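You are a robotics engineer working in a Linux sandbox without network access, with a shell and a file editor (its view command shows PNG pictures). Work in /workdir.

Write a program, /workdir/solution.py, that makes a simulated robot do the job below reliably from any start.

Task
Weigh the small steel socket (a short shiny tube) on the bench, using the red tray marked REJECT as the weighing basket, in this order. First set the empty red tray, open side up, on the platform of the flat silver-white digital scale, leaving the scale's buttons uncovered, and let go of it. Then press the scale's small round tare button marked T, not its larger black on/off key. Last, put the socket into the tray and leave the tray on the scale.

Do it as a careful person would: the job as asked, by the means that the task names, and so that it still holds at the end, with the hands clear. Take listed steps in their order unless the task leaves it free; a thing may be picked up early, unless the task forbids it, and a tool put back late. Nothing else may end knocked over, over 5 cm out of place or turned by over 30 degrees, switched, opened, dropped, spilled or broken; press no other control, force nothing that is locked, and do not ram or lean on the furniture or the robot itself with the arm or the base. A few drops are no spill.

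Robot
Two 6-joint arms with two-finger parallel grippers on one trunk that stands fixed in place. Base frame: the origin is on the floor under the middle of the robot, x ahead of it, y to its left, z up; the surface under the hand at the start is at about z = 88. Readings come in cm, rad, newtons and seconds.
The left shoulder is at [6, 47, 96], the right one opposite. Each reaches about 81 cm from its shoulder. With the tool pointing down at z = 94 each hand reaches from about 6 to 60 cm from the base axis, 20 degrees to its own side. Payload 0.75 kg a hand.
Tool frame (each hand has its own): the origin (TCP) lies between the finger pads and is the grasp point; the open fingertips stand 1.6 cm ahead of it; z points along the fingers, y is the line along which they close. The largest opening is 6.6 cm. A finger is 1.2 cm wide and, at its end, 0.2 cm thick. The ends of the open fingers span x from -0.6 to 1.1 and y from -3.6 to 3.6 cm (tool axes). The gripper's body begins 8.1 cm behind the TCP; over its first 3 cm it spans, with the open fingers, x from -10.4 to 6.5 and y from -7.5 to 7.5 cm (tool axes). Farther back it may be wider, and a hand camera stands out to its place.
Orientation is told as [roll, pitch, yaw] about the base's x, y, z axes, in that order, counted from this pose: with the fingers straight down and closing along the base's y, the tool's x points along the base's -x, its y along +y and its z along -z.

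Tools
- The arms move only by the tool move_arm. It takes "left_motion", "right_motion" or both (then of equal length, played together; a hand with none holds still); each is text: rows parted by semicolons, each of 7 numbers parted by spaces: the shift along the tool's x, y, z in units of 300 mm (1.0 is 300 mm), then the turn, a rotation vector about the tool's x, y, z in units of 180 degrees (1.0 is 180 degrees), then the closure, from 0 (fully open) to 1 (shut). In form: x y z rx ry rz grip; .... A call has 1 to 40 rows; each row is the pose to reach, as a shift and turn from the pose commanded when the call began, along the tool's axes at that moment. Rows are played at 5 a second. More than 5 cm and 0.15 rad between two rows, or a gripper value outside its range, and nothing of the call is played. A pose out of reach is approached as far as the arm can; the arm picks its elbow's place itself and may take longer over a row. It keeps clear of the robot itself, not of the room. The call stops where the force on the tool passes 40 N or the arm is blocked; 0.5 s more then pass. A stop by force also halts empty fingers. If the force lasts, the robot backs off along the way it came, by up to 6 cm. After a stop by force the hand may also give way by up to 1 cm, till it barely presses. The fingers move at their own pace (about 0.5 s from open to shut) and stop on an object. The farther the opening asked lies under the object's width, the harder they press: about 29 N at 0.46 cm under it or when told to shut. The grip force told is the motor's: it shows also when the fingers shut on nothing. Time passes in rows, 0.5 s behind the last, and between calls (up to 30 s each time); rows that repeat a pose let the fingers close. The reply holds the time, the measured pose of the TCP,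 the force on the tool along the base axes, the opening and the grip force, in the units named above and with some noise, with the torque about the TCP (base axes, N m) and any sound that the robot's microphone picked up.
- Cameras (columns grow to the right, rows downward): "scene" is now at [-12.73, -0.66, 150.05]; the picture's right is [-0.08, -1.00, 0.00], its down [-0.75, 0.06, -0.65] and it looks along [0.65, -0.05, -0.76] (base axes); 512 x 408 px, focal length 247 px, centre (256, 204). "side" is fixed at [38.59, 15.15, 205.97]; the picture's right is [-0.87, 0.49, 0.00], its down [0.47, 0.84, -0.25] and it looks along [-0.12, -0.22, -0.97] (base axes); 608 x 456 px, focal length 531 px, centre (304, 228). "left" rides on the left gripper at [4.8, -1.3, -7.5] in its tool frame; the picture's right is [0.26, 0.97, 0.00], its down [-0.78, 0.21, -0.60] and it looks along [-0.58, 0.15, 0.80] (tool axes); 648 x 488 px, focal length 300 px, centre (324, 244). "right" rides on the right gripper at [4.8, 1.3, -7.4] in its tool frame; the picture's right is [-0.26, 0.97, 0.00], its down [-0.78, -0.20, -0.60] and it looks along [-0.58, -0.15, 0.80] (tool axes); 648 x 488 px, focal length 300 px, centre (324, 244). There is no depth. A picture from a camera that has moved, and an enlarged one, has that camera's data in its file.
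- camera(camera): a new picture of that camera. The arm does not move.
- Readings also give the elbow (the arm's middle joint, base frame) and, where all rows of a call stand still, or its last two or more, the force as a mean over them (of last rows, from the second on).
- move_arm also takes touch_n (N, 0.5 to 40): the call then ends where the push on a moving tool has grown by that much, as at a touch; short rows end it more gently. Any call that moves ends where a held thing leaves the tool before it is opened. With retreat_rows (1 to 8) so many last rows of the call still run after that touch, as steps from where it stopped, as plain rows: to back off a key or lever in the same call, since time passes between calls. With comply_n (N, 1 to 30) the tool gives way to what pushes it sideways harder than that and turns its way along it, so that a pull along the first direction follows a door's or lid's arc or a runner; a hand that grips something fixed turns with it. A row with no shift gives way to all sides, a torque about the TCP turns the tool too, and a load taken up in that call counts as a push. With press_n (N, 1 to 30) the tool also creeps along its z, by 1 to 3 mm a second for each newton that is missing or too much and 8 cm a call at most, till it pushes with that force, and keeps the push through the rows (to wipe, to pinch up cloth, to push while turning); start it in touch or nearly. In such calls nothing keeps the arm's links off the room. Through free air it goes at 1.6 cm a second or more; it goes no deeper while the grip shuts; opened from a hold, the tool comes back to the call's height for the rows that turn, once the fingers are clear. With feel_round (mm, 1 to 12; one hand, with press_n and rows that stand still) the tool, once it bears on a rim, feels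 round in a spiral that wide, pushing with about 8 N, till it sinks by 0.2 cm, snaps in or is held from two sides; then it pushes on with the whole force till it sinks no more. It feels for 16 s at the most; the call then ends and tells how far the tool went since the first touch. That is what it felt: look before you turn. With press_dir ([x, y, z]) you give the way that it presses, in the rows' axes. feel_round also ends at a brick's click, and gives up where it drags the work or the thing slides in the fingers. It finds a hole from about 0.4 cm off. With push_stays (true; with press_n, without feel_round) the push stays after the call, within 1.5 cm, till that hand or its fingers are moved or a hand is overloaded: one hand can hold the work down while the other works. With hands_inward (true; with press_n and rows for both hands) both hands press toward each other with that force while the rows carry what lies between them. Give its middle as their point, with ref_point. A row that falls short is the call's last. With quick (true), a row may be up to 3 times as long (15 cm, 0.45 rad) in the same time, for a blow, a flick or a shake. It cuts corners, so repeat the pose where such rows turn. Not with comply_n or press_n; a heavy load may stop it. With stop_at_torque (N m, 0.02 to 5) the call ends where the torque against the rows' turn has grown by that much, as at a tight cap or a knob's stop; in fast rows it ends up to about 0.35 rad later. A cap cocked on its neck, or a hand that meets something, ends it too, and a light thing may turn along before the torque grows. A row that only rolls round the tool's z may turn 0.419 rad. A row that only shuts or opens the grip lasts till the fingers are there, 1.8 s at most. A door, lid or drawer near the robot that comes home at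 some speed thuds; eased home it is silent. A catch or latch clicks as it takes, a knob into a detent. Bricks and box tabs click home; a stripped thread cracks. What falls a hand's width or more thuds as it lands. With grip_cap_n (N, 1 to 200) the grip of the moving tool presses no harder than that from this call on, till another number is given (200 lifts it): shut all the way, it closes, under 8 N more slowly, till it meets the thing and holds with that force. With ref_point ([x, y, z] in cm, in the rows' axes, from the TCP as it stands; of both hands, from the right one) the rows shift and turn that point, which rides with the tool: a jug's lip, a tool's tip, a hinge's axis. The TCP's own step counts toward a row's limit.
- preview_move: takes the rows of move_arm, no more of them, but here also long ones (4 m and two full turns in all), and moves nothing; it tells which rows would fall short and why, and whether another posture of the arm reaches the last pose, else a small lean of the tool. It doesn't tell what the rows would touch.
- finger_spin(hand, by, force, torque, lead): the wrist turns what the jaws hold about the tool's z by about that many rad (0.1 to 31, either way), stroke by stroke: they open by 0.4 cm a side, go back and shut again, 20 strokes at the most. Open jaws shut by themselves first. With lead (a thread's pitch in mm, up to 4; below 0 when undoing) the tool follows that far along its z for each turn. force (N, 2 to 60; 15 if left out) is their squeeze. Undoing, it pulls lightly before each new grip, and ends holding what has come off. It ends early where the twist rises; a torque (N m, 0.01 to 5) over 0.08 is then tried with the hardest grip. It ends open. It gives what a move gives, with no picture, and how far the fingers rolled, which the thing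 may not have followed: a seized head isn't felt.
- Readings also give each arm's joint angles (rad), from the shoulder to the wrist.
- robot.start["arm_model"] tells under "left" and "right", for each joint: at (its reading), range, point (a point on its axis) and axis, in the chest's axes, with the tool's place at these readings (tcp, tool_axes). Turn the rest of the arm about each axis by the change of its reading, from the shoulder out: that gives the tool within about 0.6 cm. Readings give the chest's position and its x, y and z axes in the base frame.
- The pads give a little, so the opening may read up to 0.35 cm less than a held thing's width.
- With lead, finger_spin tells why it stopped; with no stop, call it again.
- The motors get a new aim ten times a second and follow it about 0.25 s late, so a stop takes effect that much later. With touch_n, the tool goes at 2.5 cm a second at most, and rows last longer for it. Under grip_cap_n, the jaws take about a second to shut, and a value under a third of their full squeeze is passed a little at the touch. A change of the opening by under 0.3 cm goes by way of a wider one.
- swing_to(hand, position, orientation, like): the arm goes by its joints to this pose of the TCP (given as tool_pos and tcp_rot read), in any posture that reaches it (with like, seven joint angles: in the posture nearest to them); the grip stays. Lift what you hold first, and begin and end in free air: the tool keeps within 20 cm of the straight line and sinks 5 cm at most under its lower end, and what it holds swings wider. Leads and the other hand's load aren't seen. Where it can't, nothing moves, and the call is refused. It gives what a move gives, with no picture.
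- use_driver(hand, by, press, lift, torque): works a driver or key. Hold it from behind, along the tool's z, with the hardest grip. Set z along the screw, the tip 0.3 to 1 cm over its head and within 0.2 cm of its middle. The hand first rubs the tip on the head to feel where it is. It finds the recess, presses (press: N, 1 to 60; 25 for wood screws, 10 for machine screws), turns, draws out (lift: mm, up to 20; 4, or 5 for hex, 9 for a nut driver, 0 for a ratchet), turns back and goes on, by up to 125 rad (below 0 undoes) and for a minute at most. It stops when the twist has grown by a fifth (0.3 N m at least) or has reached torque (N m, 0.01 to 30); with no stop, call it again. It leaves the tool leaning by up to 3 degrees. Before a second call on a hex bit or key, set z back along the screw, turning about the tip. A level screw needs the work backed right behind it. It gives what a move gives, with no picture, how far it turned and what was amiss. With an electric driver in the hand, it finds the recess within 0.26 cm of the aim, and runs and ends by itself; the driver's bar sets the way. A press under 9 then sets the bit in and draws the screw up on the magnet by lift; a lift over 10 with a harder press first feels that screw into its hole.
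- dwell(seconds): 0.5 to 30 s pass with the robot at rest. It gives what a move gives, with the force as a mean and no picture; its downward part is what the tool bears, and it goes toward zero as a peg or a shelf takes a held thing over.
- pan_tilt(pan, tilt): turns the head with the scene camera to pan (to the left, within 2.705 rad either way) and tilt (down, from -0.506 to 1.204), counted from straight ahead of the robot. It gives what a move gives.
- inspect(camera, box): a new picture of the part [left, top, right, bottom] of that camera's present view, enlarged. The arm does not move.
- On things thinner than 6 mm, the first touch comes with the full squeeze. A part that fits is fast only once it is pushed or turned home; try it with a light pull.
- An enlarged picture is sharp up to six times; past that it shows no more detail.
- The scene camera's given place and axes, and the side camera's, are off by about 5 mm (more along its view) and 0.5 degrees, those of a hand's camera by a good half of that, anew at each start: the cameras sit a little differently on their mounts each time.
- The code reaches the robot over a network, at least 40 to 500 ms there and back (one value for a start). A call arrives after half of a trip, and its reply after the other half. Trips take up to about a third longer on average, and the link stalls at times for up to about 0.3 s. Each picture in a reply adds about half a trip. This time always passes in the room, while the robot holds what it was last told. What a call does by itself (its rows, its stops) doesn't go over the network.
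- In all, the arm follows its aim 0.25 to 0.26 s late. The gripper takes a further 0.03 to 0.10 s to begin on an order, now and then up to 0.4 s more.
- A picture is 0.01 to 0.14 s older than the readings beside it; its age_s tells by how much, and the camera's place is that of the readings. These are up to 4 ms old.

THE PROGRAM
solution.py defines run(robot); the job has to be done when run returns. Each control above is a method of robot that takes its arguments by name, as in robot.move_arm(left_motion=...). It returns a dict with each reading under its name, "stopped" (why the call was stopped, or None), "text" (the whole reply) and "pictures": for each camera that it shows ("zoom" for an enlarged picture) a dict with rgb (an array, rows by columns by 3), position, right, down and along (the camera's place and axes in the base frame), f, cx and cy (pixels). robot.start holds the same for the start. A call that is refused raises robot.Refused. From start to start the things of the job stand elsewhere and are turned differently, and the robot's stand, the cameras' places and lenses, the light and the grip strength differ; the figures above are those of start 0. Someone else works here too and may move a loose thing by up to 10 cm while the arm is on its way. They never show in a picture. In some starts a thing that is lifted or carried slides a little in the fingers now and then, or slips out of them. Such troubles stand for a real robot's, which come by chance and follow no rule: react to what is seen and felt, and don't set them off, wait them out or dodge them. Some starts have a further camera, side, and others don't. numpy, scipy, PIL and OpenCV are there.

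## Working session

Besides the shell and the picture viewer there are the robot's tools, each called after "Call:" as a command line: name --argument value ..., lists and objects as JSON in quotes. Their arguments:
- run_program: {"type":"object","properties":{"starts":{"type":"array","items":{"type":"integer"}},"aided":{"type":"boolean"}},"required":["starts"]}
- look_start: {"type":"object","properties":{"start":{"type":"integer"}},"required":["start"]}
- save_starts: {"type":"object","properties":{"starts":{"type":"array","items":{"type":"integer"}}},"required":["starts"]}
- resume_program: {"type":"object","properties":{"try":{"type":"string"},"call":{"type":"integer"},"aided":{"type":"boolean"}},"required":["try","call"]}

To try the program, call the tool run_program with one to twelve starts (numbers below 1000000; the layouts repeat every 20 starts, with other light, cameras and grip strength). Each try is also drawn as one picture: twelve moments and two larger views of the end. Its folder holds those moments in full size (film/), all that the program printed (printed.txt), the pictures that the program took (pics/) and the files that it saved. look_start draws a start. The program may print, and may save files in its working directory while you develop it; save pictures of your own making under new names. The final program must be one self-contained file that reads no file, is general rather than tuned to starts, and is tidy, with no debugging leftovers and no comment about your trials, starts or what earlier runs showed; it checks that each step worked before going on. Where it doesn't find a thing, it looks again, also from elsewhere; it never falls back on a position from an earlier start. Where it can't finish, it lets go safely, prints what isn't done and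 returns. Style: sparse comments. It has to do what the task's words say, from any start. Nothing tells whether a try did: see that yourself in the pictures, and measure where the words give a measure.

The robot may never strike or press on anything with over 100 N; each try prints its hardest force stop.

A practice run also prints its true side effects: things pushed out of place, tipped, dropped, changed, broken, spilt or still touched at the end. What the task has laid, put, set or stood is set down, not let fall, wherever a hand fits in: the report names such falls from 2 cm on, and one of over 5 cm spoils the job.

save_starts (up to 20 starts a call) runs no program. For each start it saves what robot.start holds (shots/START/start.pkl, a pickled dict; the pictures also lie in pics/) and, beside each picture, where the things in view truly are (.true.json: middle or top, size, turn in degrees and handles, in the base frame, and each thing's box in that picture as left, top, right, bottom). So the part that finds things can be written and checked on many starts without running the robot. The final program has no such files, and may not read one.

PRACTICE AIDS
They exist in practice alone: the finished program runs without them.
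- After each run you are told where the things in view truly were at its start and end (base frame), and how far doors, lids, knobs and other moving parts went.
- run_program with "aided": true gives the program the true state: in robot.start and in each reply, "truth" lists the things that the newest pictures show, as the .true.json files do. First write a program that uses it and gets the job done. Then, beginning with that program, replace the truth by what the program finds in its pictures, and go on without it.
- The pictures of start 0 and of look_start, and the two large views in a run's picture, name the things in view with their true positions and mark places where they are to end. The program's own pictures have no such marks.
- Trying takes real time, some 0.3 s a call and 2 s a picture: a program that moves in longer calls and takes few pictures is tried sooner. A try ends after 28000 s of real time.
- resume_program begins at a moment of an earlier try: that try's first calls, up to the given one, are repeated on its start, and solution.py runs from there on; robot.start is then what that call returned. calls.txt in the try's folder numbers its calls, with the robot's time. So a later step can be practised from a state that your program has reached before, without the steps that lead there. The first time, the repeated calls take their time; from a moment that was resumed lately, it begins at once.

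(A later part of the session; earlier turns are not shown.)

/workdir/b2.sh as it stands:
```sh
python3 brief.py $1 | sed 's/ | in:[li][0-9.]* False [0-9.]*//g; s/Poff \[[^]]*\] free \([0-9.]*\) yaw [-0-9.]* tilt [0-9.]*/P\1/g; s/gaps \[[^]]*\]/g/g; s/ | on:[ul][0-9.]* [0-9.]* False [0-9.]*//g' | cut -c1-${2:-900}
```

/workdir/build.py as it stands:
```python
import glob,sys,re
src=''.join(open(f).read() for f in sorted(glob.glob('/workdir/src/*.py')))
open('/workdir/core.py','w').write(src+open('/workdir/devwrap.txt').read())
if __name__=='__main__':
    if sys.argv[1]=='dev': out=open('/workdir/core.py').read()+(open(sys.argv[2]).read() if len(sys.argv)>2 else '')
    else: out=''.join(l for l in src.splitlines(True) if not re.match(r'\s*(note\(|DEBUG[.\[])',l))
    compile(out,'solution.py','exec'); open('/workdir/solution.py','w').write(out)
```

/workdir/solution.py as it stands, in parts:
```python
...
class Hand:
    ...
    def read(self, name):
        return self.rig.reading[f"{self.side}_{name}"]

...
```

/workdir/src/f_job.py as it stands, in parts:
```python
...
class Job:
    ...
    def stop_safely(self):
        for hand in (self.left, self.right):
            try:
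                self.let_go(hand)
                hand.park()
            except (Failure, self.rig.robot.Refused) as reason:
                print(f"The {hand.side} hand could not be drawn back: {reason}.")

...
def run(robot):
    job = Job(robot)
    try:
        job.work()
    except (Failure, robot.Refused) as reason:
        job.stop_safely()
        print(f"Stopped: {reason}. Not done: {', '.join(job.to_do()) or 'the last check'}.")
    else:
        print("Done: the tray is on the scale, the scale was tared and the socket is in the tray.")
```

Call:
run_program --starts '[40,41,42,43,44,45,46,47,48,49,50,51]'

```text
start 40: the program ran to its end; ended at 116 s after 99 calls; force stops 0; side effects: none; picture: runs/017_start40/film.png
truly, at the start (base frame, cm): parts tray middle [35.5, 21.1, 90.5], turned 3.0 degrees; parts scale pan top [34.5, -17.5, 89.8], turned -90.0 degrees; parts scale tare button middle [21.6, -25.3, 89.9], slid to -0.0 (shut 0.0, open 0.2); socket middle [42.2, -51.7, 89.4], turned -105.0 degrees; tester power switch middle [47.4, 39.2, 90.8], turned to 40.0 degrees (shut -40.0, open 40.0); parts scale middle [32.7, -17.5, 88.9], turned -90.0 degrees; scale power key middle [21.6, -9.7, 90.1], slid to -0.0 (shut 0.0, open 0.3); leak test button middle [52.2, 23.0, 94.4], slid to -0.0 (shut 0.0, open 0.3); tester reset button middle [52.2, 18.0, 94.4], slid to -0.0 (shut 0.0, open 0.3); leak tester lid middle [70.9, 27.0, 98.9], turned to -0.0 degrees (shut 0.0, open 100.0); calibration pallet middle [62.8, -32.5, 95.3], turned -90.0 degrees; lid latch middle [60.0, 13.8, 101.2], turned to 0.0 degrees (shut 0.0, open 95.0)
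truly, at the end (base frame, cm): parts tray middle [36.4, -14.9, 92.3], turned 0.0 degrees; parts scale pan top [34.5, -17.5, 89.8], turned -90.0 degrees; parts scale tare button middle [21.6, -25.3, 89.9], slid to -0.0 (shut 0.0, open 0.2); socket middle [34.3, -18.9, 91.6], turned -77.0 degrees; tester power switch middle [47.4, 39.2, 90.8], turned to 40.0 degrees (shut -40.0, open 40.0); cast housing middle [62.8, -65.0, 94.7], turned -90.0 degrees; parts scale middle [32.7, -17.5, 88.9], turned -90.0 degrees; leak test button middle [52.2, 23.0, 94.4], slid to -0.0 (shut 0.0, open 0.3)
truly, parts that move: parts scale tare button slides from 0 (shut) to 2 (open) mm: -0 at the start, -0 to 2 on the way, -0 at the end; tester power switch turns from -40 (shut) to 40 (open) degrees: 40 at the start, 40 to 40 on the way, 40 at the end; scale power key slides from 0 (shut) to 3 (open) mm: -0 at the start, -0 to -0 on the way, -0 at the end; leak test button slides from 0 (shut) to 3 (open) mm: -0 at the start, -0 to -0 on the way, -0 at the end; tester reset button slides from 0 (shut) to 3 (open) mm: -0 at the start, -0 to -0 on the way, -0 at the end; leak tester lid turns from 0 (shut) to 100 (open) degrees: -0 at the start, -0 to -0 on the way, -0 at the end; lid latch turns from 0 (shut) to 95 (open) degrees: 0 at the start, 0 to 0 on the way, 0 at the end; probe plunger slides from 0 (shut) to 60 (open) mm: -0 at the start, -0 to -0 on the way, -0 at the end
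Done: the tray is on the scale, the scale was tared and the socket is in the tray.

start 41: the program ran to its end; ended at 100 s after 98 calls; force stops 0; side effects: none; picture: runs/017_start41/film.png
truly, at the start (base frame, cm): parts tray middle [38.4, 22.5, 90.5], turned 10.0 degrees; parts scale pan top [39.5, -7.5, 89.8], turned -90.0 degrees; parts scale tare button middle [26.6, -15.3, 89.9], slid to -0.0 (shut 0.0, open 0.2); socket middle [28.6, -32.5, 89.4], turned 142.0 degrees; scale power key middle [26.6, 0.3, 90.1], slid to -0.0 (shut 0.0, open 0.3); parts scale middle [37.7, -7.5, 88.9], turned -90.0 degrees; tester reset button middle [57.2, 28.0, 94.4], slid to -0.0 (shut 0.0, open 0.3); leak test button middle [57.2, 33.0, 94.4], slid to -0.0 (shut 0.0, open 0.3); lid latch middle [65.0, 23.8, 101.2], turned to 0.0 degrees (shut 0.0, open 95.0); calibration pallet middle [67.8, -22.5, 95.3], turned -90.0 degrees
truly, at the end (base frame, cm): parts tray middle [41.8, -4.7, 92.3], turned 0.0 degrees; parts scale pan top [39.5, -7.5, 89.8], turned -90.0 degrees; parts scale tare button middle [26.6, -15.3, 89.9], slid to -0.0 (shut 0.0, open 0.2); socket middle [39.6, -7.7, 91.6], turned -172.0 degrees; tester power switch middle [52.4, 49.2, 90.8], turned to 40.0 degrees (shut -40.0, open 40.0); leak test button middle [57.2, 33.0, 94.4], slid to -0.0 (shut 0.0, open 0.3); setting block middle [58.0, -73.5, 89.0], turned -94.0 degrees; tester reset button middle [57.2, 28.0, 94.4], slid to -0.0 (shut 0.0, open 0.3)
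truly, parts that move: parts scale tare button slides from 0 (shut) to 2 (open) mm: -0 at the start, -0 to 2 on the way, -0 at the end; scale power key slides from 0 (shut) to 3 (open) mm: -0 at the start, -0 to -0 on the way, -0 at the end; tester reset button slides from 0 (shut) to 3 (open) mm: -0 at the start, -0 to -0 on the way, -0 at the end; leak test button slides from 0 (shut) to 3 (open) mm: -0 at the start, -0 to -0 on the way, -0 at the end; lid latch turns from 0 (shut) to 95 (open) degrees: 0 at the start, 0 to 0 on the way, 0 at the end; tester power switch turns from -40 (shut) to 40 (open) degrees: 40 at the start, 40 to 40 on the way, 40 at the end; leak tester lid turns from 0 (shut) to 100 (open) degrees: -0 at the start, -0 to -0 on the way, -0 at the end
Done: the tray is on the scale, the scale was tared and the socket is in the tray.

start 42: the program ran to its end; ended at 116 s after 99 calls; force stops 0; side effects: none; picture: runs/017_start42/film.png
truly, at the start (base frame, cm): parts tray middle [39.1, 14.1, 90.5], turned -161.0 degrees; parts scale pan top [39.5, -17.5, 89.8], turned -90.0 degrees; parts scale tare button middle [26.6, -25.3, 89.9], slid to -0.0 (shut 0.0, open 0.2); socket middle [38.8, -48.4, 89.4], turned -142.0 degrees; parts scale middle [37.7, -17.5, 88.9], turned -90.0 degrees; scale power key middle [26.6, -9.7, 90.1], slid to -0.0 (shut 0.0, open 0.3); tester power switch middle [52.4, 39.2, 90.8], turned to 40.0 degrees (shut -40.0, open 40.0); leak test button middle [57.2, 23.0, 94.4], slid to -0.0 (shut 0.0, open 0.3)
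truly, at the end (base frame, cm): parts tray middle [41.4, -14.7, 92.3], turned -180.0 degrees; parts scale pan top [39.5, -17.5, 89.8], turned -90.0 degrees; parts scale tare button middle [26.6, -25.3, 89.9], slid to -0.0 (shut 0.0, open 0.2); socket middle [39.3, -18.8, 91.6], turned -115.0 degrees; tester power switch middle [52.4, 39.2, 90.8], turned to 40.0 degrees (shut -40.0, open 40.0)
truly, parts that move: parts scale tare button slides from 0 (shut) to 2 (open) mm: -0 at the start, -0 to 2 on the way, -0 at the end; scale power key slides from 0 (shut) to 3 (open) mm: -0 at the start, -0 to -0 on the way, -0 at the end; tester power switch turns from -40 (shut) to 40 (open) degrees: 40 at the start, 40 to 40 on the way, 40 at the end; leak test button slides from 0 (shut) to 3 (open) mm: -0 at the start, -0 to -0 on the way, -0 at the end; tester reset button slides from 0 (shut) to 3 (open) mm: -0 at the start, -0 to -0 on the way, -0 at the end; lid latch turns from 0 (shut) to 95 (open) degrees: 0 at the start, 0 to 0 on the way, 0 at the end; leak tester lid turns from 0 (shut) to 100 (open) degrees: -0 at the start, -0 to -0 on the way, -0 at the end; probe plunger slides from 0 (shut) to 60 (open) mm: -0 at the start, -0 to -0 on the way, -0 at the end
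Done: the tray is on the scale, the scale was tared and the socket is in the tray.

start 43: the program ran to its end; ended at 170 s after 126 calls; force stops 0; side effects: none; picture: runs/017_start43/film.png
truly, at the start (base frame, cm): parts tray middle [39.2, 15.1, 90.5], turned 174.0 degrees; parts scale pan top [39.5, -12.5, 89.8], turned -90.0 degrees; parts scale tare button middle [26.6, -20.3, 89.9], slid to -0.0 (shut 0.0, open 0.2); socket middle [41.8, -39.8, 89.4], turned 131.0 degrees; scale power key middle [26.6, -4.7, 90.1], slid to -0.0 (shut 0.0, open 0.3); parts scale middle [37.7, -12.5, 88.9], turned -90.0 degrees; tester reset button middle [57.2, 23.0, 94.4], slid to -0.0 (shut 0.0, open 0.3); lid latch middle [65.0, 18.8, 101.2], turned to 0.0 degrees (shut 0.0, open 95.0); leak test button middle [57.2, 28.0, 94.4], slid to -0.0 (shut 0.0, open 0.3)
truly, at the end (base frame, cm): parts tray middle [41.8, -9.3, 92.3], turned 180.0 degrees; parts scale pan top [39.5, -12.5, 89.8], turned -90.0 degrees; parts scale tare button middle [26.6, -20.3, 89.9], slid to -0.0 (shut 0.0, open 0.2); socket middle [39.9, -12.6, 91.6], turned 171.0 degrees; tester power switch middle [52.4, 44.2, 90.8], turned to 40.0 degrees (shut -40.0, open 40.0); leak test button middle [57.2, 28.0, 94.4], slid to -0.0 (shut 0.0, open 0.3)
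truly, parts that move: parts scale tare button slides from 0 (shut) to 2 (open) mm: -0 at the start, -0 to 2 on the way, -0 at the end; scale power key slides from 0 (shut) to 3 (open) mm: -0 at the start, -0 to -0 on the way, -0 at the end; tester reset button slides from 0 (shut) to 3 (open) mm: -0 at the start, -0 to -0 on the way, -0 at the end; lid latch turns from 0 (shut) to 95 (open) degrees: 0 at the start, 0 to 0 on the way, 0 at the end; leak test button slides from 0 (shut) to 3 (open) mm: -0 at the start, -0 to -0 on the way, -0 at the end; tester power switch turns from -40 (shut) to 40 (open) degrees: 40 at the start, 40 to 40 on the way, 40 at the end; leak tester lid turns from 0 (shut) to 100 (open) degrees: -0 at the start, -0 to -0 on the way, -0 at the end; probe plunger slides from 0 (shut) to 60 (open) mm: -0 at the start, -0 to -0 on the way, -0 at the end
Done: the tray is on the scale, the scale was tared and the socket is in the tray.

start 44: the program ran to its end; ended at 117 s after 118 calls; force stops 0; side effects: none; picture: runs/017_start44/film.png
truly, at the start (base frame, cm): parts tray middle [39.3, 26.6, 90.5], turned 4.0 degrees; parts scale pan top [39.5, -7.5, 89.8], turned -90.0 degrees; parts scale tare button middle [26.6, -15.3, 89.9], slid to -0.0 (shut 0.0, open 0.2); socket middle [52.7, -35.2, 89.4], turned -127.0 degrees; scale power key middle [26.6, 0.3, 90.1], slid to -0.0 (shut 0.0, open 0.3); parts scale middle [37.7, -7.5, 88.9], turned -90.0 degrees; tester reset button middle [57.2, 28.0, 94.4], slid to -0.0 (shut 0.0, open 0.3); leak test button middle [57.2, 33.0, 94.4], slid to -0.0 (shut 0.0, open 0.3); lid latch middle [65.0, 23.8, 101.2], turned to 0.0 degrees (shut 0.0, open 95.0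)
truly, at the end (base frame, cm): parts tray middle [41.6, -4.9, 92.3], turned 0.0 degrees; parts scale pan top [39.5, -7.5, 89.8], turned -90.0 degrees; parts scale tare button middle [26.6, -15.3, 89.9], slid to -0.0 (shut 0.0, open 0.2); socket middle [39.7, -8.3, 91.6], turned -94.0 degrees; tester power switch middle [52.4, 49.2, 90.8], turned to 40.0 degrees (shut -40.0, open 40.0); leak test button middle [57.2, 33.0, 94.4], slid to -0.0 (shut 0.0, open 0.3); setting block middle [58.0, -73.5, 89.0], turned -94.0 degrees; tester reset button middle [57.2, 28.0, 94.4], slid to -0.0 (shut 0.0, open 0.3)
truly, parts that move: parts scale tare button slides from 0 (shut) to 2 (open) mm: -0 at the start, -0 to 2 on the way, -0 at the end; scale power key slides from 0 (shut) to 3 (open) mm: -0 at the start, -0 to -0 on the way, -0 at the end; tester reset button slides from 0 (shut) to 3 (open) mm: -0 at the start, -0 to -0 on the way, -0 at the end; leak test button slides from 0 (shut) to 3 (open) mm: -0 at the start, -0 to -0 on the way, -0 at the end; lid latch turns from 0 (shut) to 95 (open) degrees: 0 at the start, 0 to 0 on the way, 0 at the end; tester power switch turns from -40 (shut) to 40 (open) degrees: 40 at the start, 40 to 40 on the way, 40 at the end; leak tester lid turns from 0 (shut) to 100 (open) degrees: -0 at the start, -0 to -0 on the way, -0 at the end; probe plunger slides from 0 (shut) to 60 (open) mm: -0 at the start, -0 to -0 on the way, -0 at the end
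Done: the tray is on the scale, the scale was tared and the socket is in the tray.

start 45: the program ran to its end; ended at 135 s after 102 calls; force stops 0; side effects: none; picture: runs/017_start45/film.png
truly, at the start (base frame, cm): parts tray middle [37.3, 16.5, 90.5], turned 86.0 degrees; parts scale pan top [39.5, -12.5, 89.8], turned -90.0 degrees; parts scale tare button middle [26.6, -20.3, 89.9], slid to -0.0 (shut 0.0, open 0.2); socket middle [43.1, -37.2, 89.4], turned 28.0 degrees; scale power key middle [26.6, -4.7, 90.1], slid to -0.0 (shut 0.0, open 0.3); parts scale middle [37.7, -12.5, 88.9], turned -90.0 degrees; tester reset button middle [57.2, 23.0, 94.4], slid to -0.0 (shut 0.0, open 0.3); leak test button middle [57.2, 28.0, 94.4], slid to -0.0 (shut 0.0, open 0.3); lid latch middle [65.0, 18.8, 101.2], turned to 0.0 degrees (shut 0.0, open 95.0)
truly, at the end (base frame, cm): parts tray middle [41.6, -9.4, 92.3], turned 90.0 degrees; parts scale pan top [39.5, -12.5, 89.8], turned -90.0 degrees; parts scale tare button middle [26.6, -20.3, 89.9], slid to -0.0 (shut 0.0, open 0.2); socket middle [39.2, -11.9, 91.6], turned 54.0 degrees; tester power switch middle [52.4, 44.2, 90.8], turned to 40.0 degrees (shut -40.0, open 40.0); leak test button middle [57.2, 28.0, 94.4], slid to -0.0 (shut 0.0, open 0.3)
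truly, parts that move: parts scale tare button slides from 0 (shut) to 2 (open) mm: -0 at the start, -0 to 2 on the way, -0 at the end; scale power key slides from 0 (shut) to 3 (open) mm: -0 at the start, -0 to -0 on the way, -0 at the end; tester reset button slides from 0 (shut) to 3 (open) mm: -0 at the start, -0 to -0 on the way, -0 at the end; leak test button slides from 0 (shut) to 3 (open) mm: -0 at the start, -0 to -0 on the way, -0 at the end; lid latch turns from 0 (shut) to 95 (open) degrees: 0 at the start, 0 to 0 on the way, 0 at the end; tester power switch turns from -40 (shut) to 40 (open) degrees: 40 at the start, 40 to 40 on the way, 40 at the end; leak tester lid turns from 0 (shut) to 100 (open) degrees: -0 at the start, -0 to -0 on the way, -0 at the end; probe plunger slides from 0 (shut) to 60 (open) mm: -0 at the start, -0 to -0 on the way, -0 at the end
Done: the tray is on the scale, the scale was tared and the socket is in the tray.

start 46: the program ran to its end; ended at 110 s after 102 calls; force stops 0; side effects: none; picture: runs/017_start46/film.png
truly, at the start (base frame, cm): parts tray middle [44.4, 24.2, 90.5], turned 17.0 degrees; parts scale pan top [44.5, -7.5, 89.8], turned -90.0 degrees; parts scale tare button middle [31.6, -15.3, 89.9], slid to -0.0 (shut 0.0, open 0.2); socket middle [46.9, -25.0, 89.4], turned -138.0 degrees; scale power key middle [31.6, 0.3, 90.1], slid to -0.0 (shut 0.0, open 0.3); parts scale middle [42.7, -7.5, 88.9], turned -90.0 degrees; tester reset button middle [62.2, 28.0, 94.4], slid to -0.0 (shut 0.0, open 0.3)
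truly, at the end (base frame, cm): parts tray middle [46.8, -4.8, 92.3], turned 0.0 degrees; parts scale pan top [44.5, -7.5, 89.8], turned -90.0 degrees; parts scale tare button middle [31.6, -15.3, 89.9], slid to -0.0 (shut 0.0, open 0.2); socket middle [44.1, -8.3, 91.6], turned -151.0 degrees; tester power switch middle [57.4, 49.2, 90.8], turned to 40.0 degrees (shut -40.0, open 40.0)
truly, parts that move: parts scale tare button slides from 0 (shut) to 2 (open) mm: -0 at the start, -0 to 2 on the way, -0 at the end; scale power key slides from 0 (shut) to 3 (open) mm: -0 at the start, -0 to -0 on the way, -0 at the end; tester reset button slides from 0 (shut) to 3 (open) mm: -0 at the start, -0 to -0 on the way, -0 at the end; tester power switch turns from -40 (shut) to 40 (open) degrees: 40 at the start, 40 to 40 on the way, 40 at the end; leak test button slides from 0 (shut) to 3 (open) mm: -0 at the start, -0 to -0 on the way, -0 at the end; lid latch turns from 0 (shut) to 95 (open) degrees: 0 at the start, 0 to 0 on the way, 0 at the end; leak tester lid turns from 0 (shut) to 100 (open) degrees: -0 at the start, -0 to -0 on the way, -0 at the end
Done: the tray is on the scale, the scale was tared and the socket is in the tray.

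start 47: the program ran to its end; ended at 129 s after 116 calls; force stops 0; side effects: none; picture: runs/017_start47/film.png
truly, at the start (base frame, cm): parts tray middle [33.6, 23.0, 90.5], turned 13.0 degrees; parts scale pan top [34.5, -12.5, 89.8], turned -90.0 degrees; parts scale tare button middle [21.6, -20.3, 89.9], slid to -0.0 (shut 0.0, open 0.2); socket middle [47.8, -41.5, 89.4], turned 124.0 degrees; parts scale middle [32.7, -12.5, 88.9], turned -90.0 degrees; scale power key middle [21.6, -4.7, 90.1], slid to -0.0 (shut 0.0, open 0.3); tester reset button middle [52.2, 23.0, 94.4], slid to -0.0 (shut 0.0, open 0.3); lid latch middle [60.0, 18.8, 101.2], turned to 0.0 degrees (shut 0.0, open 95.0); leak test button middle [52.2, 28.0, 94.4], slid to -0.0 (shut 0.0, open 0.3); calibration pallet middle [62.8, -27.5, 95.3], turned -90.0 degrees
truly, at the end (base frame, cm): parts tray middle [36.5, -9.8, 92.3], turned 0.0 degrees; parts scale pan top [34.5, -12.5, 89.8], turned -90.0 degrees; socket middle [35.0, -14.0, 91.6], turned 168.0 degrees; tester power switch middle [47.4, 44.2, 90.8], turned to 40.0 degrees (shut -40.0, open 40.0); leak test button middle [52.2, 28.0, 94.4], slid to -0.0 (shut 0.0, open 0.3); cast housing middle [62.8, -60.0, 94.7], turned -90.0 degrees; setting block middle [53.0, -78.5, 89.0], turned -94.0 degrees; tester reset button middle [52.2, 23.0, 94.4], slid to -0.0 (shut 0.0, open 0.3)
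truly, parts that move: parts scale tare button slides from 0 (shut) to 2 (open) mm: -0 at the start, -0 to 2 on the way, -0 at the end; scale power key slides from 0 (shut) to 3 (open) mm: -0 at the start, -0 to -0 on the way, -0 at the end; tester reset button slides from 0 (shut) to 3 (open) mm: -0 at the start, -0 to -0 on the way, -0 at the end; lid latch turns from 0 (shut) to 95 (open) degrees: 0 at the start, 0 to 0 on the way, 0 at the end; leak test button slides from 0 (shut) to 3 (open) mm: -0 at the start, -0 to -0 on the way, -0 at the end; tester power switch turns from -40 (shut) to 40 (open) degrees: 40 at the start, 40 to 40 on the way, 40 at the end; leak tester lid turns from 0 (shut) to 100 (open) degrees: -0 at the start, -0 to -0 on the way, -0 at the end; probe plunger slides from 0 (shut) to 60 (open) mm: -0 at the start, -0 to -0 on the way, -0 at the end
Done: the tray is on the scale, the scale was tared and the socket is in the tray.

start 48: the program ran to its end; ended at 122 s after 117 calls; force stops 0; side effects: none; picture: runs/017_start48/film.png
truly, at the start (base frame, cm): parts tray middle [41.6, 16.3, 90.5], turned 85.0 degrees; parts scale pan top [44.5, -12.5, 89.8], turned -90.0 degrees; parts scale tare button middle [31.6, -20.3, 89.9], slid to -0.0 (shut 0.0, open 0.2); socket middle [47.6, -30.4, 89.4], turned -39.0 degrees; scale power key middle [31.6, -4.7, 90.1], slid to -0.0 (shut 0.0, open 0.3); parts scale middle [42.7, -12.5, 88.9], turned -90.0 degrees; tester reset button middle [62.2, 23.0, 94.4], slid to -0.0 (shut 0.0, open 0.3); leak test button middle [62.2, 28.0, 94.4], slid to -0.0 (shut 0.0, open 0.3); lid latch middle [70.0, 18.8, 101.2], turned to 0.0 degrees (shut 0.0, open 95.0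)
truly, at the end (base frame, cm): parts tray middle [46.5, -9.9, 92.3], turned 90.0 degrees; parts scale pan top [44.5, -12.5, 89.8], turned -90.0 degrees; parts scale tare button middle [31.6, -20.3, 89.9], slid to -0.0 (shut 0.0, open 0.2); socket middle [44.0, -12.8, 91.6], turned -77.0 degrees; tester power switch middle [57.4, 44.2, 90.8], turned to 40.0 degrees (shut -40.0, open 40.0)
truly, parts that move: parts scale tare button slides from 0 (shut) to 2 (open) mm: -0 at the start, -0 to 2 on the way, -0 at the end; scale power key slides from 0 (shut) to 3 (open) mm: -0 at the start, -0 to -0 on the way, -0 at the end; tester reset button slides from 0 (shut) to 3 (open) mm: -0 at the start, -0 to -0 on the way, -0 at the end; leak test button slides from 0 (shut) to 3 (open) mm: -0 at the start, -0 to -0 on the way, -0 at the end; lid latch turns from 0 (shut) to 95 (open) degrees: 0 at the start, 0 to 0 on the way, 0 at the end; tester power switch turns from -40 (shut) to 40 (open) degrees: 40 at the start, 40 to 40 on the way, 40 at the end; leak tester lid turns from 0 (shut) to 100 (open) degrees: -0 at the start, -0 to -0 on the way, -0 at the end
Done: the tray is on the scale, the scale was tared and the socket is in the tray.

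start 49: the program ran to its end; ended at 135 s after 118 calls; force stops 0; side effects: none; picture: runs/017_start49/film.png
truly, at the start (base frame, cm): parts tray middle [36.9, 14.3, 90.5], turned -1.0 degrees; parts scale pan top [39.5, -17.5, 89.8], turned -90.0 degrees; parts scale tare button middle [26.6, -25.3, 89.9], slid to -0.0 (shut 0.0, open 0.2); socket middle [45.9, -35.9, 89.4], turned -102.0 degrees; scale power key middle [26.6, -9.7, 90.1], slid to -0.0 (shut 0.0, open 0.3); parts scale middle [37.7, -17.5, 88.9], turned -90.0 degrees; tester reset button middle [57.2, 18.0, 94.4], slid to -0.0 (shut 0.0, open 0.3); calibration pallet middle [67.8, -32.5, 95.3], turned -90.0 degrees; leak test button middle [57.2, 23.0, 94.4], slid to -0.0 (shut 0.0, open 0.3); lid latch middle [65.0, 13.8, 101.2], turned to 0.0 degrees (shut 0.0, open 95.0)
truly, at the end (base frame, cm): parts tray middle [41.7, -14.8, 92.3], turned 0.0 degrees; parts scale pan top [39.5, -17.5, 89.8], turned -90.0 degrees; parts scale tare button middle [26.6, -25.3, 89.9], slid to -0.0 (shut 0.0, open 0.2); socket middle [39.1, -18.1, 91.6], turned -144.0 degrees; tester power switch middle [52.4, 39.2, 90.8], turned to 40.0 degrees (shut -40.0, open 40.0); parts scale middle [37.7, -17.5, 88.9], turned -90.0 degrees
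truly, parts that move: parts scale tare button slides from 0 (shut) to 2 (open) mm: -0 at the start, -0 to 2 on the way, -0 at the end; scale power key slides from 0 (shut) to 3 (open) mm: -0 at the start, -0 to -0 on the way, -0 at the end; tester reset button slides from 0 (shut) to 3 (open) mm: -0 at the start, -0 to -0 on the way, -0 at the end; leak test button slides from 0 (shut) to 3 (open) mm: -0 at the start, -0 to -0 on the way, -0 at the end; lid latch turns from 0 (shut) to 95 (open) degrees: 0 at the start, 0 to 0 on the way, 0 at the end; tester power switch turns from -40 (shut) to 40 (open) degrees: 40 at the start, 40 to 40 on the way, 40 at the end; leak tester lid turns from 0 (shut) to 100 (open) degrees: -0 at the start, -0 to -0 on the way, -0 at the end; probe plunger slides from 0 (shut) to 60 (open) mm: -0 at the start, -0 to -0 on the way, -0 at the end
Done: the tray is on the scale, the scale was tared and the socket is in the tray.

start 50: the program ran to its end; ended at 110 s after 99 calls; force stops 0; side effects: none; picture: runs/017_start50/film.png
truly, at the start (base frame, cm): parts tray middle [34.1, 22.6, 90.5], turned -68.0 degrees; parts scale pan top [34.5, -7.5, 89.8], turned -90.0 degrees; parts scale tare button middle [21.6, -15.3, 89.9], slid to -0.0 (shut 0.0, open 0.2); socket middle [39.8, -24.7, 89.4], turned -171.0 degrees; parts scale middle [32.7, -7.5, 88.9], turned -90.0 degrees; scale power key middle [21.6, 0.3, 90.1], slid to -0.0 (shut 0.0, open 0.3); tester reset button middle [52.2, 28.0, 94.4], slid to -0.0 (shut 0.0, open 0.3); leak test button middle [52.2, 33.0, 94.4], slid to -0.0 (shut 0.0, open 0.3); lid latch middle [60.0, 23.8, 101.2], turned to 0.0 degrees (shut 0.0, open 95.0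); calibration pallet middle [62.8, -22.5, 95.3], turned -90.0 degrees
truly, at the end (base frame, cm): parts tray middle [36.8, -4.6, 92.3], turned -90.0 degrees; parts scale pan top [34.5, -7.5, 89.8], turned -90.0 degrees; parts scale tare button middle [21.6, -15.3, 89.9], slid to -0.0 (shut 0.0, open 0.2); socket middle [35.2, -7.8, 91.6], turned 174.0 degrees; tester power switch middle [47.4, 49.2, 90.8], turned to 40.0 degrees (shut -40.0, open 40.0); leak test button middle [52.2, 33.0, 94.4], slid to -0.0 (shut 0.0, open 0.3); tester reset button middle [52.2, 28.0, 94.4], slid to -0.0 (shut 0.0, open 0.3); setting block middle [53.0, -73.5, 89.0], turned -94.0 degrees; cast housing middle [62.8, -55.0, 94.7], turned -90.0 degrees
truly, parts that move: parts scale tare button slides from 0 (shut) to 2 (open) mm: -0 at the start, -0 to 2 on the way, -0 at the end; scale power key slides from 0 (shut) to 3 (open) mm: -0 at the start, -0 to -0 on the way, -0 at the end; tester reset button slides from 0 (shut) to 3 (open) mm: -0 at the start, -0 to -0 on the way, -0 at the end; leak test button slides from 0 (shut) to 3 (open) mm: -0 at the start, -0 to -0 on the way, -0 at the end; lid latch turns from 0 (shut) to 95 (open) degrees: 0 at the start, 0 to 0 on the way, 0 at the end; tester power switch turns from -40 (shut) to 40 (open) degrees: 40 at the start, 40 to 40 on the way, 40 at the end; leak tester lid turns from 0 (shut) to 100 (open) degrees: -0 at the start, -0 to -0 on the way, -0 at the end; probe plunger slides from 0 (shut) to 60 (open) mm: -0 at the start, -0 to -0 on the way, -0 at the end
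Done: the tray is on the scale, the scale was tared and the socket is in the tray.

start 51: the program ran to its end; ended at 97 s after 98 calls; force stops 0; side effects: none; picture: runs/017_start51/film.png
truly, at the start (base frame, cm): parts tray middle [36.7, 13.2, 90.5], turned -93.0 degrees; parts scale pan top [39.5, -17.5, 89.8], turned -90.0 degrees; parts scale tare button middle [26.6, -25.3, 89.9], slid to -0.0 (shut 0.0, open 0.2); socket middle [38.3, -32.5, 89.4], turned -149.0 degrees; scale power key middle [26.6, -9.7, 90.1], slid to -0.0 (shut 0.0, open 0.3); parts scale middle [37.7, -17.5, 88.9], turned -90.0 degrees; tester reset button middle [57.2, 18.0, 94.4], slid to -0.0 (shut 0.0, open 0.3); leak test button middle [57.2, 23.0, 94.4], slid to -0.0 (shut 0.0, open 0.3); lid latch middle [65.0, 13.8, 101.2], turned to 0.0 degrees (shut 0.0, open 95.0)
truly, at the end (base frame, cm): parts tray middle [41.6, -14.9, 92.3], turned -90.0 degrees; parts scale pan top [39.5, -17.5, 89.8], turned -90.0 degrees; parts scale tare button middle [26.6, -25.3, 89.9], slid to -0.0 (shut 0.0, open 0.2); socket middle [39.6, -17.4, 91.6], turned 164.0 degrees; tester power switch middle [52.4, 39.2, 90.8], turned to 40.0 degrees (shut -40.0, open 40.0)
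truly, parts that move: parts scale tare button slides from 0 (shut) to 2 (open) mm: -0 at the start, -0 to 2 on the way, -0 at the end; scale power key slides from 0 (shut) to 3 (open) mm: -0 at the start, -0 to -0 on the way, -0 at the end; tester reset button slides from 0 (shut) to 3 (open) mm: -0 at the start, -0 to -0 on the way, -0 at the end; leak test button slides from 0 (shut) to 3 (open) mm: -0 at the start, -0 to -0 on the way, -0 at the end; lid latch turns from 0 (shut) to 95 (open) degrees: 0 at the start, 0 to 0 on the way, 0 at the end; tester power switch turns from -40 (shut) to 40 (open) degrees: 40 at the start, 40 to 40 on the way, 40 at the end; leak tester lid turns from 0 (shut) to 100 (open) degrees: -0 at the start, -0 to -0 on the way, -0 at the end
Done: the tray is on the scale, the scale was tared and the socket is in the tray.
```

```bash
cd /workdir && sh b2.sh 017 700
```

```text
017_start40 Fmax 29| P17.84 | g | P1.84 | T | on:u0.66 88.00 True (0.07 0.00) | u0.75 | h20 | u0.69 | u0.65 | u0.61 | down 0.01 | P1.85 | in:u0.85 True 0.00
017_start41 Fmax 23| P8.18 | g | P2.18 | T | on:u0.59 88.00 True (0.29 0.48) | u0.81 | h0 | u0.77 | u0.73 | u0.62 | down 0.07 | P2.19 | in:u0.85 True 0.00
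017_start42 Fmax 37| P9.58 | g | g | P1.94 | T | on:u0.53 88.00 True (0.11 0.06) | u0.77 | h20 | u0.81 | u0.73 | u0.57 | down 0.07 | P1.94 | in:u0.79 True 0.00
017_start43 Fmax 31| P8.38 | !#16 STOP  row 9 (left hand): the held thing left the tool; the commanded pose is now the  | P6.27 | g | g | P2.23 | T | on:u0.62 88.00 True (0.04 0.01) | u0.85 | h20 | u0.82 | u0.79 | u0.67 | down -0.01 | P2.21 | in:u0.81 True 0.00
017_start44 Fmax 23| P12.98 | g | P2.02 | T | on:u0.52 88.00 True (0.07 0.17) | u0.81 | h10 | !#45 NO SIGHT () | P2.01 | MOVED <u [ 46.76 -30.26  90.8 ] y-8 z0.975 s0.57> | u0.71 | h20 | u0.74 | u0.78 | u0.61 | down -0.09 | P2.01 | in:u0.78 True 0.00
017_start45 Fmax 25| P9.11 | g | g | P2.10 | T | on:u0.58 88.00 True (0.04 0.00) | u0.83 | h20 | u0.85 | u0.79 | u0.57 | down -0.01 | P2.10 | in:u0.84 True 0.00
017_start46 Fmax 30| !#2 mount None ([-0.09  0.33 -0.32] 0.73) | P9.84 | g | P2.28 | T | on:u0.50 88.00 True (0.03 0.00) | u0.80 | h60 | u0.77 | u0.69 | u0.69 | down 0.06 | P2.31 | in:u0.82 True 0.00
017_start47 Fmax 21| P13.25 | g | P1.98 | T | on:u0.62 88.00 True (0.07 0.04) | u0.78 | h-20 | !#44 NO SIGHT () | P1.97 | MOVED <u [ 42.26 -35.33  90.8 ] y7 z0.984 s0.67> | u0.78 | h20 | u0.82 | u0.74 | u0.61 | down -0.13 | P1.99 | in:u0.84 True 0.00
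017_start48 Fmax 34| P8.99 | g | P2.02 | T | on:u0.50 88.00 True (0.04 0.00) | u0.78 | h70 | !#45 NO SIGHT ( | P2.02 | MOVED <u [ 42.16 -30.65  90.8 ] y11 z0.982 s0.59> | u0.79 | h60 | u0.86 | u0.85 | u0.75 | down 0.06 | P2.03 | in:u0.79 True 0.00
017_start49 Fmax 39| P11.46 | g | P2.18 | T | on:u0.51 88.00 True (0.05 0.00) | u0.68 | h70 | !#45 NO SIGHT () | P2.17 | MOVED <u [ 38.8  -34.68  90.8 ] y28 z0.987 s0.55> | u0.68 | h90 | u0.67 | u0.74 | u0.78 | down 0.14 | P2.18 | in:u0.76 True 0.00
017_start50 Fmax 22| P8.47 | g | P2.31 | T | on:u0.71 88.00 True (0.10 0.22) | u0.70 | h70 | u0.73 | u0.73 | u0.76 | down 0.87 | P2.31 | in:u0.78 True 0.00
017_start51 Fmax 32| P10.71 | g | P2.08 | T | on:u0.58 88.00 True (0.35 0.28) | u0.75 | h90 | u0.68 | u0.78 | u0.81 | down 0.49 | P2.07 | in:u0.87 True 0.00
```

View /workdir/runs/017_start43/film.png

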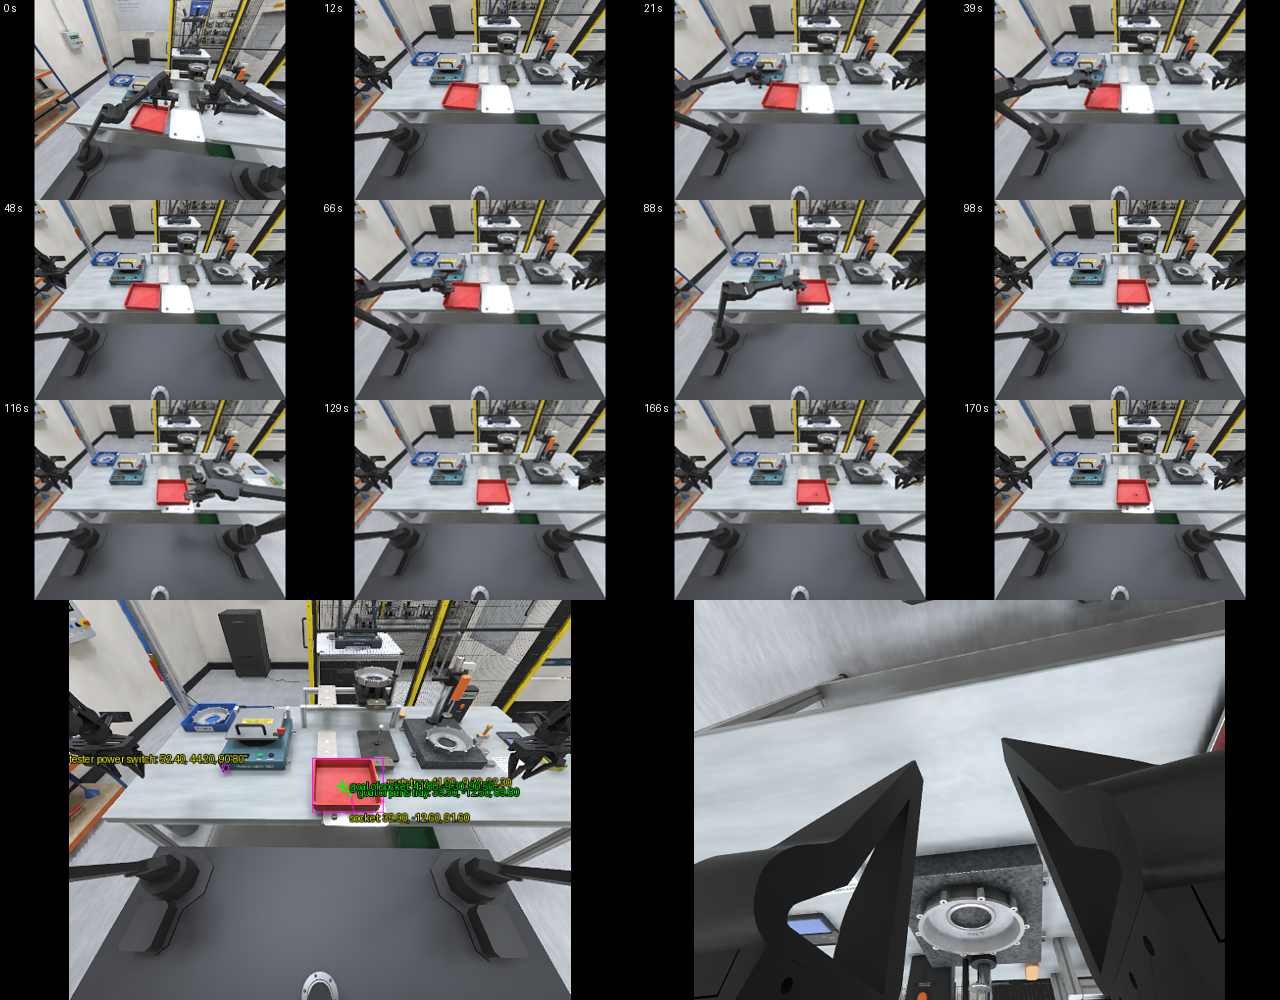

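```bash
cd /workdir && python3 - <<'E'
p='src/f_job.py'; s=open(p).read()
s=s.replace("    except (Failure, robot.Refused) as reason:\n        job.stop_safely()","    except Exception as reason:\n        job.stop_safely()")
s=s.replace("            except (Failure, self.rig.robot.Refused) as reason:","            except Exception as reason:")
open(p,'w').write(s)
E
python3 build.py final && awk 'length>120{print FILENAME": "FNR": "length}' solution.py; grep -n "note\|DEBUG\|open(\|pickle\|truth" solution.py; grep -n '#' solution.py; tail -32 solution.py; python3 -c "import solution"; cp solution.py final_v1.py; md5sum solution.py
```

```text
12:# Lengths are in cm, angles in rad.
25:SOCKET_HOLES = {"upright": (6, 1.32), "inverted": (4, 0.97)}  # corners, width across the flats
30:TRAY_HOLD, SOCKET_HOLD = (0.12, 1.2), (1.2, 3.2)  # openings that tell a hold
32:# The tray goes a little behind the platform's middle, off the buttons, and towards the hand that holds it.
158:# ---- Seeing the tray. Its pose is that of the middle of its rim. ----
223:    # The scale mirrors the near wall, so on that side only the lit rim is trusted.
265:# ---- Seeing the scale. Its pose is that of the middle of its top, x away from the buttons. ----
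365:# ---- Seeing the socket. It mirrors what is round it, so it is known by its edges. ----
531:# ---- The robot. ----
634:            # Stops leave the commanded pose known only roughly; an absolute move sets it anew.
697:# ---- The job. ----
818:    # -- The tray and the scale --
840:            # A tray that is out of place may hide the buttons.
894:        # Held by one wall the tray droops, so it is lifted with its free side raised.
932:    # -- The tare button --
957:    # -- The socket --
                    return hand.holds(*SOCKET_HOLD)
            raise Failure("the way of the socket is blocked")

        def over_tray():
            away = at_height(self.tray.pos - hand.shoulder, 0)
            spot = self.tray.pos - 3.5 * away / np.linalg.norm(away)
            return Pose(at_height(spot, height), turn(pitch=-0.2, yaw=np.arctan2(away[1], away[0])) @ DOWN)

        if not (go(Pose(at_height(hand.aim.pos, height), hand.aim.rot)) and go(over_tray())):
            return False
        self.tray = self.see_tray(self.tray) or self.tray
        return go(over_tray().shifted((rest + 2.0 - height) * UP))

    def lower_socket(self, hand):
        """Go down till the socket rests. A touch far too high is the joints' friction, and is passed."""
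        rest = self.support(hand.pose.pos) + self.socket_held_at
        for _ in range(3):
            hand.move(Pose(at_height(hand.aim.pos, rest - 0.7), hand.aim.rot), step=0.3, touch_n=5)
            if hand.pose.pos[2] < rest + 1.0:
                return
            hand.move(hand.aim.shifted(-0.6 * UP))


def run(robot):
    job = Job(robot)
    try:
        job.work()
    except Exception as reason:
        job.stop_safely()
        print(f"Stopped: {reason}. Not done: {', '.join(job.to_do()) or 'the last check'}.")
    else:
        print("Done: the tray is on the scale, the scale was tared and the socket is in the tray.")
a1fcb00a0759d31fc5dc46ed4e513ff5  solution.py
```

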